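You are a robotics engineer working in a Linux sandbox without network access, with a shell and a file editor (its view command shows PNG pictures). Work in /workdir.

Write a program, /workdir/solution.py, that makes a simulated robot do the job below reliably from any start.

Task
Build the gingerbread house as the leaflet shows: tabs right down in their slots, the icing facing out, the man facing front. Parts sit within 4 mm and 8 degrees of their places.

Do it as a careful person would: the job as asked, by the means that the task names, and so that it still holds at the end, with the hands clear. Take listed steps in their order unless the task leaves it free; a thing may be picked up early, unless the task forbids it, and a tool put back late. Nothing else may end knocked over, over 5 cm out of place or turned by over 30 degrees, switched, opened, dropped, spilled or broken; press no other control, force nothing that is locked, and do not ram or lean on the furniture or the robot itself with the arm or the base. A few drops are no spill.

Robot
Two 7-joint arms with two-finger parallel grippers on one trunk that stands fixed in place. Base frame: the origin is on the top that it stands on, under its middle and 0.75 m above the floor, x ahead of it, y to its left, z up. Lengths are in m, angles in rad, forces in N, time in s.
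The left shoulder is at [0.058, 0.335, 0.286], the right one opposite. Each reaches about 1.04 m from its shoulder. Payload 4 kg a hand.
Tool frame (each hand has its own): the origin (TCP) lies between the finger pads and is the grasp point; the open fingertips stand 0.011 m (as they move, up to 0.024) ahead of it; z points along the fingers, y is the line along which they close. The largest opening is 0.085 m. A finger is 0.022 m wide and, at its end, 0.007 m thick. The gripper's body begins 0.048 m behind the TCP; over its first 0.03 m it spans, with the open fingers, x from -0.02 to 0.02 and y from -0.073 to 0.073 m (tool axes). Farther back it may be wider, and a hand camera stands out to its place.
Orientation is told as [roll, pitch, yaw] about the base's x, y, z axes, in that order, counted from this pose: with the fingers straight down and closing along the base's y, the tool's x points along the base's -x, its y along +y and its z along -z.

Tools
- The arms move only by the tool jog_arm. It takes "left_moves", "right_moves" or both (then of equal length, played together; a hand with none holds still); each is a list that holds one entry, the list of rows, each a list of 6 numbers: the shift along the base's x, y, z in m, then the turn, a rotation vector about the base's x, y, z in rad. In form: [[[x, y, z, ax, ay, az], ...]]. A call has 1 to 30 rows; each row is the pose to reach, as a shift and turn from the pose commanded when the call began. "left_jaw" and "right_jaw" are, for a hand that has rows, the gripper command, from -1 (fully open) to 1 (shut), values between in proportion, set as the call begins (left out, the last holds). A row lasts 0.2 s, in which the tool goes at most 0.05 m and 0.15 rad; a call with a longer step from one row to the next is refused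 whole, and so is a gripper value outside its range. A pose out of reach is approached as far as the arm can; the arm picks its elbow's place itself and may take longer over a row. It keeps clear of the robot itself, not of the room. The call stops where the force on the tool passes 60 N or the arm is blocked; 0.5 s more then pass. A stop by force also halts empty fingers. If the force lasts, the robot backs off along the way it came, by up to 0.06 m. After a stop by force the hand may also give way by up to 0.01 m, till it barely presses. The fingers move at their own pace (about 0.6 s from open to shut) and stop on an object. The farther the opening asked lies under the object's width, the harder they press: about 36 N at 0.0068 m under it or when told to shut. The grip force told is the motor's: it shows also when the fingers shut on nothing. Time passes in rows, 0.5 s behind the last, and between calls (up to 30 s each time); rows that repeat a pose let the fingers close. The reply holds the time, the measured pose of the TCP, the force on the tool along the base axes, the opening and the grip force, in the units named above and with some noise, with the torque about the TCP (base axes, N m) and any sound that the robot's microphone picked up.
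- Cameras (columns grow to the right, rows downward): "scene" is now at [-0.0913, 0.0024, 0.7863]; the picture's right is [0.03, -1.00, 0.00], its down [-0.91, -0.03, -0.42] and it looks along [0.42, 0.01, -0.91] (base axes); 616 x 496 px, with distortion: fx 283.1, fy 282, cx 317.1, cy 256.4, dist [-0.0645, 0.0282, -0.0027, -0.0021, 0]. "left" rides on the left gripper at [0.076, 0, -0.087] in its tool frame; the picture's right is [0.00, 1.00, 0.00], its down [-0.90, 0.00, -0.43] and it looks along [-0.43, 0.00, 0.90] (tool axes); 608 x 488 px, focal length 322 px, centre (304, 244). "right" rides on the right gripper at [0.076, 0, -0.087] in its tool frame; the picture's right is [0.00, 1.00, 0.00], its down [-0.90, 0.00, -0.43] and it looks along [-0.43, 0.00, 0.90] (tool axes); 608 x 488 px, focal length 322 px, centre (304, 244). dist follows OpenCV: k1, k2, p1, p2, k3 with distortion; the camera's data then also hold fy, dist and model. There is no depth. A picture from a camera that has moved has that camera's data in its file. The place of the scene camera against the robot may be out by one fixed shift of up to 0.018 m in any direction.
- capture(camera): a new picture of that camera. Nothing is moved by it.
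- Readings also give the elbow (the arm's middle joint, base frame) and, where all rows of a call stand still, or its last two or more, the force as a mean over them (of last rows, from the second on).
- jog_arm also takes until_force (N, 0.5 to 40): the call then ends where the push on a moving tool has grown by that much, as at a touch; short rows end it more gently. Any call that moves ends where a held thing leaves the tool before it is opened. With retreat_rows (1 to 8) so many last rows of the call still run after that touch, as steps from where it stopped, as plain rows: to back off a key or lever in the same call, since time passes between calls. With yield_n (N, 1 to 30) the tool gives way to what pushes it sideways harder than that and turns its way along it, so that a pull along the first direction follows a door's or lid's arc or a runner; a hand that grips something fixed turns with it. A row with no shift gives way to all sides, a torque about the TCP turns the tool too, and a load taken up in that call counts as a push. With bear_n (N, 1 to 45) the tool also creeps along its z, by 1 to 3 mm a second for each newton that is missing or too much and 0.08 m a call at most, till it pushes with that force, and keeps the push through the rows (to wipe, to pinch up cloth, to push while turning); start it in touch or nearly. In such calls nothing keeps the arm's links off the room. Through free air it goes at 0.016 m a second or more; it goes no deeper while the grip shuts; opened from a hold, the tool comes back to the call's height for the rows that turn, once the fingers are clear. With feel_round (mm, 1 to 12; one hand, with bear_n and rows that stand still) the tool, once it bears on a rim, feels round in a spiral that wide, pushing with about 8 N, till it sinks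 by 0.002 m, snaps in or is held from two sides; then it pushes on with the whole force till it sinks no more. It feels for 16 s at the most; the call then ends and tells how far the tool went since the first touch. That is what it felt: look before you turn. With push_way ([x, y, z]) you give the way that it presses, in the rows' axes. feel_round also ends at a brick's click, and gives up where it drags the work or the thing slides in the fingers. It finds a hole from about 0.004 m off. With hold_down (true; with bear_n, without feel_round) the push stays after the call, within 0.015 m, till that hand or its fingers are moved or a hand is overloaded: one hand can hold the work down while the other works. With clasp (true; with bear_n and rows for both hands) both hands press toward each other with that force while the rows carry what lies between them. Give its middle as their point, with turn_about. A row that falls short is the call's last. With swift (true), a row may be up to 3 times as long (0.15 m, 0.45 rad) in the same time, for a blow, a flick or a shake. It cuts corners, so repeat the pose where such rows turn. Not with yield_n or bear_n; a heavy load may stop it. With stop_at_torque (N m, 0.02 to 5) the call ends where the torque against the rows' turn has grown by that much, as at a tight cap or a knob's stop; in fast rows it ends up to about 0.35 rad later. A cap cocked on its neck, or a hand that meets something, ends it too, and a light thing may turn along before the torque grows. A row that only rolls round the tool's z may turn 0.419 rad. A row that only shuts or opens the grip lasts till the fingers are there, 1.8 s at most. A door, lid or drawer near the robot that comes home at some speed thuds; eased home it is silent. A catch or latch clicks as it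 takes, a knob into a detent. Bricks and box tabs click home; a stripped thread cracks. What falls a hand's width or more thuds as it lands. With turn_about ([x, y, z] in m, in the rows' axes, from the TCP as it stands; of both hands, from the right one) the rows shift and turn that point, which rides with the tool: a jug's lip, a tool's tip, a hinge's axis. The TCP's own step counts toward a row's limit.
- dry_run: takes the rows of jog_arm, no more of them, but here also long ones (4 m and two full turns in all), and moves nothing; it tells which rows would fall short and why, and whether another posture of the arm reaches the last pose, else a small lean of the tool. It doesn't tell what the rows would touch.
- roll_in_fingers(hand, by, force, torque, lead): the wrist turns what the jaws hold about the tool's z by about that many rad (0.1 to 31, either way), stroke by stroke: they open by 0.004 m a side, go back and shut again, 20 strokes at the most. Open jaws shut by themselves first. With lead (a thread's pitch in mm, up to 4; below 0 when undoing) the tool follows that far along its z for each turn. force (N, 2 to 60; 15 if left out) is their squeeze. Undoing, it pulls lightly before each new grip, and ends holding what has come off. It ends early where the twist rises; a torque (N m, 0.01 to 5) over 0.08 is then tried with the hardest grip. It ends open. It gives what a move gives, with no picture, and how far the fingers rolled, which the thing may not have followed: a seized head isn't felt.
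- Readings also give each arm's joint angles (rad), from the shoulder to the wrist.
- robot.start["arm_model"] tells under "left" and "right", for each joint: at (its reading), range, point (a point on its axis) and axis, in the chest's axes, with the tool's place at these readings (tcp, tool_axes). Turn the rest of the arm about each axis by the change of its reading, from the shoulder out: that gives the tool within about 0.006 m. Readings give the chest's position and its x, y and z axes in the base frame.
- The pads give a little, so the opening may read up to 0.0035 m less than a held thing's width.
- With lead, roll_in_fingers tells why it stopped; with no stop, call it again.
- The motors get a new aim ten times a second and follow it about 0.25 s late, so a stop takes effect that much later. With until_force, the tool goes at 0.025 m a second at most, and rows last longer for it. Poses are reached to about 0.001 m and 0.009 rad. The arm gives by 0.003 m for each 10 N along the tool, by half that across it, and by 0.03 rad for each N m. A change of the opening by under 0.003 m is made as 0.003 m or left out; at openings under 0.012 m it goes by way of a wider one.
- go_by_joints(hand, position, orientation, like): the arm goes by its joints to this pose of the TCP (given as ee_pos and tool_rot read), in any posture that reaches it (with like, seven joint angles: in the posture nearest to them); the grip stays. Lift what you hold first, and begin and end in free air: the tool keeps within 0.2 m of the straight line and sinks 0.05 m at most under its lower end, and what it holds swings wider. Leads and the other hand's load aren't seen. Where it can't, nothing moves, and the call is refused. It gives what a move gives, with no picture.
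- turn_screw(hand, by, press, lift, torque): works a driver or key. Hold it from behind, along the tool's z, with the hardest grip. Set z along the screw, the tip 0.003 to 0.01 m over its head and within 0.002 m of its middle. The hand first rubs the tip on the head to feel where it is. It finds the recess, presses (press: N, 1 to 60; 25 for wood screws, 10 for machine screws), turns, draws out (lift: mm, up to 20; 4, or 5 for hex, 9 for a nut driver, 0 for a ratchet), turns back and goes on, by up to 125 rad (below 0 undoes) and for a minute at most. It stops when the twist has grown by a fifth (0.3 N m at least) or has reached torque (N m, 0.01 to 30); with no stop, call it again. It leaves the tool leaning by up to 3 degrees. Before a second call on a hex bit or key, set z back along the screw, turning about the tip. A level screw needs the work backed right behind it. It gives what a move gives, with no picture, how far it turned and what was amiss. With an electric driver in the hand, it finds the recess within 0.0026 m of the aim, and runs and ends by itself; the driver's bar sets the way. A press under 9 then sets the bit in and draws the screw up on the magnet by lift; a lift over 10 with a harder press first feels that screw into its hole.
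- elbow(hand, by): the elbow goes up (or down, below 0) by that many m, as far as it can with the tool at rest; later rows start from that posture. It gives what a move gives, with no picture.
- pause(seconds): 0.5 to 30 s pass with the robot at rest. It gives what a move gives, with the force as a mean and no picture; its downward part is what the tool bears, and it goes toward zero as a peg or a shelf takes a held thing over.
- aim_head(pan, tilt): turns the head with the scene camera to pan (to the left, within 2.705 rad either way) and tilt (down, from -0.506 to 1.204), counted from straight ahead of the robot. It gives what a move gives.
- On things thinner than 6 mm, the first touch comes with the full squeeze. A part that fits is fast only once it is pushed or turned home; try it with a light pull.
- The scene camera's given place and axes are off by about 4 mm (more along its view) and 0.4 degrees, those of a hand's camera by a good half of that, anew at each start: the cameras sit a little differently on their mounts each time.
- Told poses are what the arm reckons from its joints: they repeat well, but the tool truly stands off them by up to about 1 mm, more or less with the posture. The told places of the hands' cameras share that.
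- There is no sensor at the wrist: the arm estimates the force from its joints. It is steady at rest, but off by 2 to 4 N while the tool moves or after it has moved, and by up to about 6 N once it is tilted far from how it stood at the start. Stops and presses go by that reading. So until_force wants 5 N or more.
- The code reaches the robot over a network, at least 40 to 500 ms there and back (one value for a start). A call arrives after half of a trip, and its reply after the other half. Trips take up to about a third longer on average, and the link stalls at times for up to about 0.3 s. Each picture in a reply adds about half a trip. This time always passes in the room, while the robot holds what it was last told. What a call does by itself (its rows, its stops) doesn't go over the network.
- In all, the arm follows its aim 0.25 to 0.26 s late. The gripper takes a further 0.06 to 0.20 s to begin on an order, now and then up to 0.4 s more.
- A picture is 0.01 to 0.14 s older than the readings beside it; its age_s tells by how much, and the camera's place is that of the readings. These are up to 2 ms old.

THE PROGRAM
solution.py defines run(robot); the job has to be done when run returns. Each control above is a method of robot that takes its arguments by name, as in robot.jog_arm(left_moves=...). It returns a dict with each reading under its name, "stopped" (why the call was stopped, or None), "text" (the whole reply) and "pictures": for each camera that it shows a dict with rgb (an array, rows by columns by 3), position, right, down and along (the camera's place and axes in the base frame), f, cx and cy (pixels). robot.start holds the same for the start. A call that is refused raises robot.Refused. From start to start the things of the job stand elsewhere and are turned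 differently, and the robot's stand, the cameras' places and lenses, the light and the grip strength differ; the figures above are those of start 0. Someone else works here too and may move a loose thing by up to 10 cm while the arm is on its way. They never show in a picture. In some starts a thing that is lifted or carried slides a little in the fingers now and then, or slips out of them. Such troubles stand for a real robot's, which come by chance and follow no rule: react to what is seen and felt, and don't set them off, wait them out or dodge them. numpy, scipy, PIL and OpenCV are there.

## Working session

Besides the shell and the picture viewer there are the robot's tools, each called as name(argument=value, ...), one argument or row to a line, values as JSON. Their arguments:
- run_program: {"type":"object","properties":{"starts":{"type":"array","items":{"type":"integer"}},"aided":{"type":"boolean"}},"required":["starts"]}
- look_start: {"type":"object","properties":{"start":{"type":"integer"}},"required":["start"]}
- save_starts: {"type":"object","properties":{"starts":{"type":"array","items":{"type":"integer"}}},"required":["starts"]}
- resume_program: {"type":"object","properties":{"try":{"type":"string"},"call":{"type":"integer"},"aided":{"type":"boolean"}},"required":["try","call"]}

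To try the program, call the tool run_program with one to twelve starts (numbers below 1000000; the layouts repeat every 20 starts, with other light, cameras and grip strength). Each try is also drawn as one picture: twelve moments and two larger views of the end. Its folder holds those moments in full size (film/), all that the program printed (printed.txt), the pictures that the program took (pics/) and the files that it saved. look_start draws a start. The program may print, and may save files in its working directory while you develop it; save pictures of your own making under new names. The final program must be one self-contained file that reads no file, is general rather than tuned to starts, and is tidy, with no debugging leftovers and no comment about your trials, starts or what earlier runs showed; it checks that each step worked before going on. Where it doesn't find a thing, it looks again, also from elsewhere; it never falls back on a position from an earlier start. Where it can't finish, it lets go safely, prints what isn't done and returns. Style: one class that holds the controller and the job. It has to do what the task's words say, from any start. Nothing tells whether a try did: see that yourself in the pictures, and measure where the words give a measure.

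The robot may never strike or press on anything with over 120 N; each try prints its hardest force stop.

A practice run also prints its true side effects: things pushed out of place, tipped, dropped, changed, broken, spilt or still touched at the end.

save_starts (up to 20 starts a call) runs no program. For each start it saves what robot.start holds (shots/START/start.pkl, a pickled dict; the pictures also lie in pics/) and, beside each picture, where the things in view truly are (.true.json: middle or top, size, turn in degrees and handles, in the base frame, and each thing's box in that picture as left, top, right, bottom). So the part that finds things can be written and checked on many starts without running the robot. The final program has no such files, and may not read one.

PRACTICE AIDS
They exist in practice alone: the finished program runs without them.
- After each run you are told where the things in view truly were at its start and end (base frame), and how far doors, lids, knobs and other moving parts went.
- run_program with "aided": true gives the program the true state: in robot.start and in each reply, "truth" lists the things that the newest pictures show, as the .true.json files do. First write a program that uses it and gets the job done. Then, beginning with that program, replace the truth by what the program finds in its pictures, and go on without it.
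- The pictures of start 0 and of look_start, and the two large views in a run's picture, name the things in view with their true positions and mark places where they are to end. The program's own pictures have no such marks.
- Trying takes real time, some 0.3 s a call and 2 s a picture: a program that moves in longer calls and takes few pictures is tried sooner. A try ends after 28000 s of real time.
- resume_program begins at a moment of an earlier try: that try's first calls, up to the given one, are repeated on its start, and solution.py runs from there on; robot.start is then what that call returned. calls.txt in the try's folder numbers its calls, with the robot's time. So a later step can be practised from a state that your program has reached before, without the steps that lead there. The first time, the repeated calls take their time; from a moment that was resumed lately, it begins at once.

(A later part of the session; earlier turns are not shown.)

```bash
cd /workdir && wc -l src/*.py && cat src/a_vision.py
```

```text
  477 src/a_vision.py
  610 src/b_job.py
   75 src/z_debug.py
 1162 total
"""Builds the gingerbread house: the left arm sets the parts, the right hand's camera watches.

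Every part is known by its outline and its icing. It is found by matching that drawing against
colour maps of the pictures, and then measured by fitting the drawing's edges to them.
"""
from itertools import product
from types import SimpleNamespace as Record

import cv2
import numpy as np
from scipy.spatial.transform import Rotation

MM = 1e-3
DEG = np.pi / 180
X, Y, Z = np.eye(3)
GINGER, PALE, GREEN, YELLOW, RED = range(5)


# ---------------------------------------------------------------- poses (4 x 4 matrices)

def pose(shift=(0, 0, 0), turn=(0, 0, 0)):
    out = np.eye(4)
    out[:3, :3] = Rotation.from_rotvec(turn).as_matrix()
    out[:3, 3] = shift
    return out


def turned(axis, degrees):
    return pose(turn=axis * degrees * DEG)


def inverse(frame):
    return np.linalg.inv(frame)


def apply(frame, points):
    return np.asarray(points) @ frame[:3, :3].T + frame[:3, 3]


def rotvec(frame):
    return Rotation.from_matrix(frame[:3, :3]).as_rotvec()


def unit(vectors):
    return vectors / np.maximum(np.linalg.norm(vectors, axis=-1, keepdims=True), 1e-12)


def lattice(shifts, turns):
    """All poses made of one of the shifts and one of the turns."""
    out = np.tile(np.array(turns), (len(shifts), 1, 1, 1))
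    out[:, :, :3, 3] += np.asarray(shifts)[:, None]
    return out.reshape(-1, 4, 4)


def grid(*axes):
    return np.stack(np.meshgrid(*axes, indexing="ij"), -1).reshape(-1, len(axes))


def span(reach, step):
    return np.arange(-round(reach / step), round(reach / step) + 1) * step


# ---------------------------------------------------------------- drawings of the parts
# A part's frame: x to the right and z up as seen from its iced side, which faces -y.
# The origin is the middle of its lower end. Drawings are in mm.

def arc(x, z, radius, first=0, last=360, pieces=16):
    angles = np.linspace(first, last, pieces + 1) * DEG
    return [(x + radius * np.cos(a), z + radius * np.sin(a)) for a in angles]


def oblong(x, z, width, height):
    corners = [(-1, -1), (1, -1), (1, 1), (-1, 1), (-1, -1)]
    return [(x + a * width / 2, z + b * height / 2) for a, b in corners]


def mirrored(half):
    return list(half) + [(-x, z) for x, z in reversed(half) if x] + [half[0]]


def trace(line, y, step):
    """Points along a line of the drawing, clear of its corners, with tangents and normals."""
    points, tangents = [], []
    line = np.array([(x, y, z) for x, z in line], float)
    for a, b in zip(line, line[1:]):
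        length = np.linalg.norm(b - a)
        inner = max(length - 2, 0)
        count = int(inner / step) + 1
        places = (length - inner) / 2 + inner * (np.arange(count) + 0.5) / count
        points.append(a + np.outer(places / length, b - a))
        tangents.append(np.tile((b - a) / length, (count, 1)))
    tangents = np.vstack(tangents)
    return np.vstack(points) * MM, tangents, np.cross(tangents, -Y)


def table(*columns):
    count = len(columns[0])
    return np.hstack([np.broadcast_to(c, (count, 3 if np.ndim(c) else 1)) for c in columns])


def mark(points, tangents, face, ink, radius=0.0):
    """Edge rows: point, tangent (ink to its left), shown face, hidden face, slant, radius, ink."""
    return table(points, tangents, face, -face, 0.25 if face.any() else -1, radius * MM, ink)


def rim(points, tangents, one, other, ink):
    """Edge rows of a ridge between two faces; it is an outline where just one of them shows."""
    side = np.sign((np.cross(tangents, one) * other).sum(-1, keepdims=True))
    return np.vstack([table(points, tangents * side, one, other, 0, 0, ink),
                      table(points, -tangents * side, other, one, 0, 0, ink)])


def distance_map(outline):
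    """Signed distance to an outline, on a half millimetre grid that starts at the given corner."""
    corner = np.min(outline, 0) - 40
    size = ((np.max(outline, 0) + 40 - corner) * 2).astype(int)
    inside = np.zeros(size[::-1], np.uint8)
    cv2.fillPoly(inside, [np.round((outline - corner) * 32).astype(np.int32)], 1, shift=4)
    distance = cv2.distanceTransform(1 - inside, cv2.DIST_L2, 5)
    distance -= cv2.distanceTransform(inside, cv2.DIST_L2, 5)
    return corner * MM, distance * MM / 2


def plate(outline, icing=(), sweets=(), slots=(), thickness=8.0, ink=GINGER, piping=PALE,
          step=2.0, inset=2.0):
    """A flat part. Its probes are rows of: a point on an ink, one beside it, the face, the ink."""
    half, outline = thickness / 2, np.array(outline, float)
    edges, probes = [], []
    for side in (-1, 1):
        points, tangents, normals = trace(outline, side * half, step)
        edges.append(rim(points, tangents, side * Y, normals, ink))
    sides = np.cross(unit(np.insert(np.diff(outline, axis=0), 1, 0, axis=1)), -Y)
    for (x, z), before, after in zip(outline, np.roll(sides, 1, 0), sides):
        if np.cross(before, after)[1] < -0.3:
            edges.append(rim(np.array([(x, y, z) for y in (-2, 0, 2)]) * MM, Y, before, after, ink))
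    points, _, normals = trace(outline, 0, 3 * step)
    probes.append(table(points - inset * MM * normals, points + (4 + inset) * MM * normals, 0 * Y, ink))
    for line in icing:
        points, tangents, _ = trace(line, -half - 0.3, 1.5 * step)
        edges += [mark(points, side * tangents, -Y, piping, 1.4) for side in (-1, 1)]
        points, _, normals = trace(line, -half - 0.5, 4 * step)
        probes += [table(points, points + side * 5 * MM * normals, -Y, piping) for side in (-1, 1)]
    for x, z, radius, proud, colour in sweets:
        points, tangents, normals = trace(arc(x, z, radius, pieces=12), -half - proud / 2, step)
        edges.append(mark(points, tangents, -Y, colour))
        points, normals = points[::2], normals[::2] * MM
        probes.append(table(points - 0.7 * radius * normals, points + 4 * normals, -Y, colour))
    for line in slots:
        edges.append(mark(*trace(line[::-1], -half, step / 2)[:2], -Y, ink))
    corner, distance = distance_map(outline)
    low, high = (np.insert(f(outline, 0), 1, y) * MM for f, y in ((np.min, -half), (np.max, half)))
    return Record(edges=np.vstack(edges), probes=np.vstack(probes), ink=ink, corner=corner,
                  distance=distance, low=low, high=high, middle=(low + high) / 2)


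def lollipop():
    shape = plate(arc(0, 59.8, 14, pieces=20), thickness=10, ink=YELLOW)
    around = np.array([(x, 0, z) for x, z in arc(0, 0, 1, pieces=60)])
    band = [rim(((a + b) * 7 + grid((0,), span(3.5, 0.7), (59.8,))) * MM, Y, a, b, YELLOW)
            for a, b in zip(around, around[1:])]
    points, tangents, normals = trace([(0, 1), (0, 45)], 0, 3.0)
    rod = [mark(points, side * tangents, 0 * Y, PALE, 2.3) for side in (-1, 1)]
    beside = [table(points, points + side * 6 * MM * normals, 0 * Y, PALE)[::3] for side in (-1, 1)]
    shape.edges = np.vstack([shape.edges[shape.edges[:, 4] == 0]] + band + rod)
    shape.probes = np.vstack([shape.probes] + beside)
    shape.low[2] = 0
    return shape


def candy_stick():
    shape = plate(oblong(0, 8, 140, 16), thickness=16, ink=RED)
    points, tangents, _ = trace([(-70, 8), (70, 8)], 0, 1.0)
    edges = [mark(points[::step], side * tangents[::step], 0 * Y, ink, 8)
             for side in (-1, 1) for ink, step in ((RED, 2), (PALE, 6))]
    around = np.array([(0, y, z) for y, z in arc(0, 0, 1, pieces=48)[1:]])
    for side in (-1, 1):
        stripes_end, cap = ((around * 8 + (side * x, 0, 8)) * MM for x in (68.5, 70))
        edges.append(table(stripes_end, side * np.cross(around, X), around, 0 * Y, 0.3, 0, RED))
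        edges.append(rim(cap, np.cross(around, X), around, side * X, PALE))
    core = grid(np.linspace(-68, 68, 35), (-3, 3), (11,))
    ends = grid((-69, -66, -63, -60, 60, 63, 66, 69), (-4, 0, 4), (11,))
    probes = [table(core * MM, core * (1, 5, 1) * MM, 0 * Y, RED),
              table(ends * MM, (ends + np.sign(ends) * (13, 0, 0)) * MM, 0 * Y, RED)]
    shape.edges, shape.probes = np.vstack(edges), np.vstack(probes)
    return shape


def kit():
    gable = mirrored([(29.6, 0), (29.6, 9.6), (54.5, 9.6), (54.5, 39.5), (73.3, 55), (68.5, 60.5),
                      (61.7, 54.7), (13, 112.7), (13, 126.5), (8.7, 126.5), (8.7, 115)])
    trim = [(48, 13), (48, 61.5), (0, 110), (-48, 61.5), (-48, 13)]
    doorway = [(16, 12)] + arc(0, 39, 16, 0, 180, 8) + [(-16, 12)]
    scallops = [arc(x, z, 12, 180, 360, 5)[:5 if x == 60 else 6]
                for x in range(-60, 61, 24) for z in (23, 45, 67)]
    tiles = [(-60, 67, GREEN), (-12, 67, RED), (36, 67, YELLOW),
             (-36, 45, YELLOW), (12, 45, GREEN), (60, 45, RED),
             (-60, 23, RED), (-12, 23, YELLOW), (36, 23, GREEN)]
    slots = [oblong(0, v, 60.8, 8.8) for v in (-28, 72)]
    slots += [oblong(u, 22, 8.8, 50.8) for u in (-51, 51)]
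    slots += [oblong(u, v, 18.8, 8.8) for u, v in ((-92, -68), (92, -68), (-36, -78))]
    slots += [arc(u, 30, 2.7, pieces=8) for u in (-103.5, 103.5)]
    border = [[(-105, v), (105, v)] for v in (-95, 95)] + [[(u, -80), (u, 80)] for u in (-120, 120)]
    return {
        "ground": plate(mirrored([(115, -100), (125, -90), (125, 90), (115, 100)]), border,
                        [(u, v, 7, 2, PALE) for u, v in ((12, -46), (16, -63), (12, -80))],
                        slots, thickness=12, step=4.0, inset=13),
        "door gable": plate(gable, [trim, doorway], [(0, 78.5, 7.3, 3, RED)]),
        "window gable": plate(gable, [trim, arc(0, 53.5, 18.7), [(-17, 53.5), (17, 53.5)],
                                      [(0, 36.5), (0, 70.5)]]),
        "roof": plate(oblong(0, 37.3, 149.4, 74.2), scallops,
                      [(x, z, 5.3, 3, colour) for x, z, colour in tiles], thickness=7, step=3.0),
        "wall": plate(mirrored([(24.6, 0), (24.6, 9.6), (44.8, 9.6), (44.8, 61.2)]),
                      [oblong(0, 34.3, 30, 26), [(-14, 34.3), (14, 34.3)], [(0, 22), (0, 46)]],
                      [(x, 34.3, 5.2, 3, GREEN) for x in (-31, 31)]),
        "fir": plate(mirrored([(8.7, 0), (8.7, 9.6), (11.3, 9.6), (11.3, 17.5), (25.3, 17.5),
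                               (13, 39.5), (19.5, 39.5), (7.5, 59.5), (12.5, 59.5), (0, 83)]),
                     [[(-19, 20), (19, 20), (-10, 32), (12, 41), (-6, 51.5), (5.5, 62), (0, 72)]],
                     piping=GREEN, step=1.5),
        "man": plate(mirrored([(8.7, 0), (8.7, 9.6), (17.3, 9.6), (17.3, 17), (11.3, 33),
                               (11.3, 40), (21.7, 40), (21.7, 49)] + arc(0, 63.5, 12, -60, 75, 5)),
                     [arc(0, 63.5, 6, 210, 330, 3)],
                     [(0, z, 2.8, 2, RED) for z in (33, 43)], step=1.5),
        "lollipop": lollipop(),
        "candy stick": candy_stick(),
    }


def distance_to(shape, points):
    """How far points, given in a part's frame, lie outside it (below 0: inside)."""
    cell = ((points[..., ::2] - shape.corner) * 2 / MM).round().astype(int)
    rows, columns = shape.distance.shape
    flat = shape.distance[cell[..., 1].clip(0, rows - 1), cell[..., 0].clip(0, columns - 1)]
    deep = np.abs(points[..., 1]) - shape.high[1]
    return np.where((flat > 0) & (deep > 0), np.hypot(flat, deep), np.maximum(flat, deep))


# ---------------------------------------------------------------- the hand

DOWN = np.diag([-1.0, 1.0, -1.0, 1.0])
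MOUNT = pose((0.0757, 0, -0.0874)) @ turned(Y, -25.47) @ turned(Z, 90)


def hand_boxes(opening):
    """Points of boxes that cover a hand, in its tool frame: first the fingers', last the wrist's."""
    gap = opening / 2 / MM
    tip = 24.5 - 13.5 * (gap / 42.5) ** 2
    finger = [(11, gap, gap + 7, tip - 38, tip), (11, gap, gap + 14, tip - 40, tip - 5),
              (15, gap, gap + 31, tip - 54, tip - 38), (20, gap * 0.8, 55 + gap / 2, -55, tip - 54)]
    boxes = [((-x, x), (side * y0, side * y1), (z0, z1))
             for x, y0, y1, z0, z1 in finger for side in (-1, 1)]
    boxes += [((-20, 20), (-72, 72), (-85, -48)), ((-40, 40), (-43, 43), (-200, -70)),
              ((-58, -38), (-18, 18), (-125, -78)), ((40, 102), (-20, 20), (-125, -72)),
              ((40, 90), (-48, 48), (-175, -148)), ((-48, 48), (-48, 48), (-340, -200))]
    return [grid(*[np.linspace(a, b, 2 + int(abs(b - a) / 9)) for a, b in box]) * MM
            for box in boxes]


# ---------------------------------------------------------------- pictures

def ramp(values, none, full):
    return np.clip((values - none) / (full - none), 0, 1)


def ink_maps(rgb):
    """How much each pixel looks like each of the kit's colours."""
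    r, g, b = cv2.GaussianBlur(rgb.astype(np.float32), (0, 0), 0.6).transpose(2, 0, 1) + 3
    green, blue = g / r, b / r
    red = ramp(green, 0.62, 0.45) * ramp(green - blue, 0.14, 0.07) * ramp(r, 50, 80)
    return np.stack([ramp(green, 0.66, 0.53) * ramp(r, 20, 35) * (1 - red),
                     ramp(blue, 0.42, 0.65) * ramp(np.minimum(r, g), 60, 95),
                     ramp(green, 1.0, 1.35) * ramp(g, 30, 45),
                     ramp(green - blue, 0.46, 0.58) * ramp(green, 0.58, 0.68) * ramp(green, 1.2, 1.05) * ramp(r, 60, 90),
                     red])


def make_view(picture, hand=None, tools=None, openings=None, mount=np.eye(4)):
    """A picture made ready for measuring, with the hands in it masked out."""
    rgb, f = picture["rgb"], picture["f"]
    lens = np.array([[f, 0, picture["cx"] - 0.5], [0, f, picture["cy"] - 0.5], [0, 0, 1]])
    if "dist" in picture:
        true_lens = lens.copy()
        true_lens[1, 1] = picture.get("fy", f)
        rgb = cv2.undistort(rgb, true_lens, np.array(picture["dist"]), None, lens)
    if hand:
        camera = tools[hand] @ mount @ MOUNT
    else:
        camera = pose(picture["position"])
        camera[:3, :3] = np.array([picture[axis] for axis in ("right", "down", "along")]).T
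    clear = np.zeros(rgb.shape[:2], np.uint8)
    clear[3:-32 if hand else -3, 3:-3] = 1
    for owner, tool in (tools or {}).items():
        for box in hand_boxes(openings[owner])[:8 if owner == hand else None]:
            points = apply(inverse(camera) @ tool, box)
            points = points[points[:, 2] > 0.01]
            if len(points):
                hull = cv2.convexHull(project(lens, points).astype(np.int32))
                cv2.fillConvexPoly(clear, hull, 0)
    return Record(hand=hand, tool=tools[hand] if hand else None, camera=camera, lens=lens,
                  light=(rgb.astype(np.float32) / 255) ** 2.2, inks=ink_maps(rgb),
                  clear=cv2.erode(clear, np.ones((5, 5))).astype(bool))


def project(lens, points):
    return points[..., :2] / np.maximum(points[..., 2:], 1e-3) * lens[0, 0] + lens[:2, 2]


def cells(view, pixels):
    rows, columns = view.clear.shape
    pixels = (pixels + 0.5).astype(np.int32)
    return pixels[..., 1].clip(0, rows - 1), pixels[..., 0].clip(0, columns - 1)


def seen_at(view, poses, points):
    """The pixels of a part's points for each of many poses."""
    frames = (inverse(view.camera) @ poses)[:, :3].astype(np.float32)
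    placed = frames @ np.c_[points, np.ones(len(points))].T.astype(np.float32)
    return cells(view, project(view.lens.astype(np.float32), placed.transpose(0, 2, 1)))


def likeness(views, shape, poses, slant=0.3):
    """For each pose, from 0 to 1: how well the part's drawing matches the pictures' colours."""
    on, beside, faces, inks = np.split(shape.probes, [3, 6, 9], axis=1)
    inks = inks[:, 0].astype(int)
    total, count = np.zeros(len(poses)), np.zeros(len(poses))
    for view, first in product(views, range(0, len(poses), 2000)):
        some = poses[first:first + 2000]
        sight = view.camera[:3, 3] - some[:, :3] @ np.r_[shape.middle, 1]
        sight = unit(np.einsum("ni,nij->nj", sight, some[:, :3, :3]))
        inner, outer = seen_at(view, some, on), seen_at(view, some, beside)
        used = view.clear[inner] & view.clear[outer] & (np.abs(sight[:, 1:2]) >= slant)
        shown = sight @ faces.T >= 0
        contrast = view.inks[(inks, *inner)] - view.inks[(inks, *outer)]
        total[first:first + 2000] += (contrast * used * shown).sum(1)
        count[first:first + 2000] += (used * np.where(shown, 1, 0.3)).sum(1)
    return total / (count + 0.3 * len(inks))


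def promising(views, shape, poses, share):
    """The poses at which the part's body would mostly lie on its own colour."""
    own = shape.probes[shape.probes[:, 9] == shape.ink, :3]
    body = own[np.linspace(0, len(own) - 1, 8).astype(int)] * 0.6 + shape.middle * 0.4
    total, count = np.zeros(len(poses)), np.zeros(len(poses))
    for view in views:
        where = seen_at(view, poses, body)
        total += (cv2.dilate(view.inks[shape.ink], np.ones((5, 5)))[where] * view.clear[where]).sum(1)
        count += view.clear[where].sum(1)
    return poses[total > share * np.maximum(count, 6)]


def blocked(eye, points, thing, margin):
    """Whether the sight lines from the eye to the points pass through a thing."""
    shape, into = thing.shape, inverse(thing.pose)
    points = apply(into, points)
    rays = unit(apply(into, eye) - points) + 1e-9
    ends = np.stack([shape.low - margin - points, shape.high + margin - points]) / rays
    near, far = np.maximum(ends.min(0).max(1), 2 * MM), ends.max(0).min(1)
    out = far > near
    steps = near[out, None] + (far - near)[out, None] * np.linspace(0.02, 0.98, 16)
    marched = points[out, None] + steps[..., None] * rays[out, None]
    out[out] = (distance_to(shape, marched) < margin + 0.2 * MM).any(1)
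    return out


def visible_edges(view, thing, things):
    edges, eye = thing.shape.edges, view.camera[:3, 3]
    sight = unit(apply(inverse(thing.pose), eye) - edges[:, :3])
    edges = edges[((sight * edges[:, 6:9]).sum(1) > edges[:, 12])
                  & ((sight * edges[:, 9:12]).sum(1) <= 0)]
    points = apply(thing.pose, edges[:, :3])
    keep = view.clear[cells(view, project(view.lens, apply(inverse(view.camera), points)))]
    exempt = (edges[:, 12] > 0) | (distance_to(thing.shape, edges[:, :3]) < -0.9 * MM)
    keep &= exempt | ~blocked(eye, points, thing, -0.8 * MM)
    for other in things:
        if other is not thing and other.pose is not None:
            keep &= ~blocked(eye, points, other, 1.5 * MM)
    return edges[keep]


def measure_edges(view, frame, edges, reach):
    """Looks across each edge for its colour step: offsets (pixels), weights, points, normals."""
    points = apply(frame, edges[:, :3])
    outward = unit(np.cross(points, edges[:, 3:6] @ frame[:3, :3].T))
    points = points + edges[:, 13:14] * outward
    normals = unit(outward[:, :2])
    offsets = span(reach + 2, 0.5)
    line = project(view.lens, points)[:, None] + offsets[:, None] * normals[:, None]
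    aside = (normals[:, ::-1] * (1, -1))[:, None]
    left, middle, right = (cv2.remap(view.light, (line + k * aside).astype(np.float32), None,
                                     cv2.INTER_LINEAR) for k in (-1, 0, 1))
    profile = (left + middle + right) / 3
    step = np.linalg.norm(profile[:, 2:] - profile[:, :-2], axis=-1)
    before, peak, after = step[:, 1:-5], step[:, 3:-3], step[:, 5:-1]
    askew = np.linalg.norm(left - right, axis=-1)[:, 4:-4] / 2
    level = np.linalg.norm(profile[:, 4:-4], axis=-1) + 0.02
    ink = view.inks[(edges[:, 14:].astype(int), *cells(view, line))]
    inside, outside = np.maximum(ink[:, :-8], ink[:, 2:-6]), np.minimum(ink[:, 8:], ink[:, 6:-2])
    trust = ramp((peak - 1.5 * askew) / level, 0.06, 0.3) * inside * (1 - 0.6 * outside)
    trust *= (peak >= step[:, 2:-4]) & (peak > step[:, 4:-2])
    merit = trust * np.sqrt(peak) * np.exp(-0.5 * (offsets[4:-4] / reach) ** 2)
    best = np.arange(len(edges)), merit.argmax(1)
    bend = np.minimum(before - 2 * peak + after, -1e-6)[best]
    found = offsets[4:-4][best[1]] + np.clip((before - after)[best] / (2 * bend), -1, 1)
    return found, trust[best], points, normals


def motion_rows(pulls, points, frame):
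    """How edge offsets change as the points shift and turn with a frame given in camera axes."""
    pulls = pulls @ frame[:3, :3]
    return np.c_[pulls, np.cross(apply(inverse(frame), points), pulls)]


def fit(views, things, loose, anchors=(), mounts=None, wobble=(0.5 * MM, 1e-3), reach=6):
    """Moves the loose things, and the cameras a little, till their edges lie on the pictures'.

    loose lists (thing, frame, spread): how far it may shift along and turn about that frame's axes.
    Anchors stay put and steady the cameras; all things may hide each other. With mounts, the way
    the cameras sit on the hands is corrected too. Each of the loose things and anchors gets its
    hits and match: the number of its visible edges that were found, and their share.
    """
    hands = sorted(mounts or ())
    spreads = [spread for _, _, spread in loose] + [np.repeat(wobble, 3)] * len(views)
    spreads = np.ravel(spreads + [np.repeat((3 * MM, 6e-3), 3)] * len(hands))
    state = np.zeros((len(spreads) // 6, 6))
    starts = [inverse(frame) @ thing.pose for thing, frame, _ in loose]
    seats = [inverse(view.tool) @ view.camera for view in views]
    measured = [thing for thing, _, _ in loose] + list(anchors)
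    reaches = [reach, reach, reach * 0.7, reach * 0.5, 2.5, 2, 2, 2]
    for round_, width in enumerate(reaches):
        if round_ in (0, 3):
            edges = [[visible_edges(view, thing, things) for thing in measured] for view in views]
        normal, pull = np.diag(spreads ** -2.0), -state.ravel() / spreads ** 2
        tally = np.zeros((len(measured), 2))
        for (v, view), (t, thing) in product(enumerate(views), enumerate(measured)):
            if len(edges[v][t]) == 0:
                continue
            into = inverse(view.camera)
            found, trust, points, normals = measure_edges(view, into @ thing.pose, edges[v][t], width)
            depth = points[:, 2:]
            pulls = np.c_[normals, -(normals * points[:, :2]).sum(1, keepdims=True) / depth]
            pulls *= view.lens[0, 0] / depth
            rows = np.zeros((len(found), *state.shape))
            rows[:, len(loose) + v] = -motion_rows(pulls, points, inverse(seats[v]))
            if hands:
                rows[:, len(loose) + len(views) + hands.index(view.hand)] = rows[:, len(loose) + v]
            if t < len(loose):
                rows[:, t] = motion_rows(pulls, points, into @ loose[t][1])
            rows = rows.reshape(len(found), -1)
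            weight = trust / (1 + (found / (0.35 * width)) ** 2) ** 2
            normal += rows.T @ (weight[:, None] * rows)
            pull += rows.T @ (weight * found)
            tally[t] += ((trust > 0.15) & (np.abs(found) < 1)).sum(), len(found)
        state += np.linalg.solve(normal, pull).reshape(-1, 6)
        moves = [pose(x[:3], x[3:]) for x in state]
        for (thing, frame, _), move, start in zip(loose, moves, starts):
            thing.pose = frame @ move @ start
        mended = dict(zip(hands, moves[len(loose) + len(views):]))
        for view, move, seat in zip(views, moves[len(loose):], seats):
            view.camera = view.tool @ move @ mended.get(view.hand, np.eye(4)) @ seat
    for thing, (hits, count) in zip(measured, tally):
        thing.hits, thing.match = hits, hits / max(count, 1)
    for hand in hands:
        mounts[hand] = mended[hand] @ mounts[hand]


def sweet_rows(view, shape, seat):
    """How much of each sweet's colour lies in each picture row, where a held part shows."""
    corners = grid(*zip(shape.low - 3 * MM * Y, shape.high))
    pixels = project(view.lens, apply(inverse(view.camera) @ view.tool @ seat, corners))
    strip = np.zeros(view.clear.shape, np.uint8)
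    cv2.fillConvexPoly(strip, cv2.convexHull(pixels.astype(np.int32)), 1)
    return (view.inks[GREEN:] * strip).sum(2)


def row_shift(before, after):
    """By how many picture rows the sweets have moved."""
    shifts = sorted(range(-20, 21), key=abs)
    return max(shifts, key=lambda shift: (np.roll(before, shift, 1) * after).sum())
```

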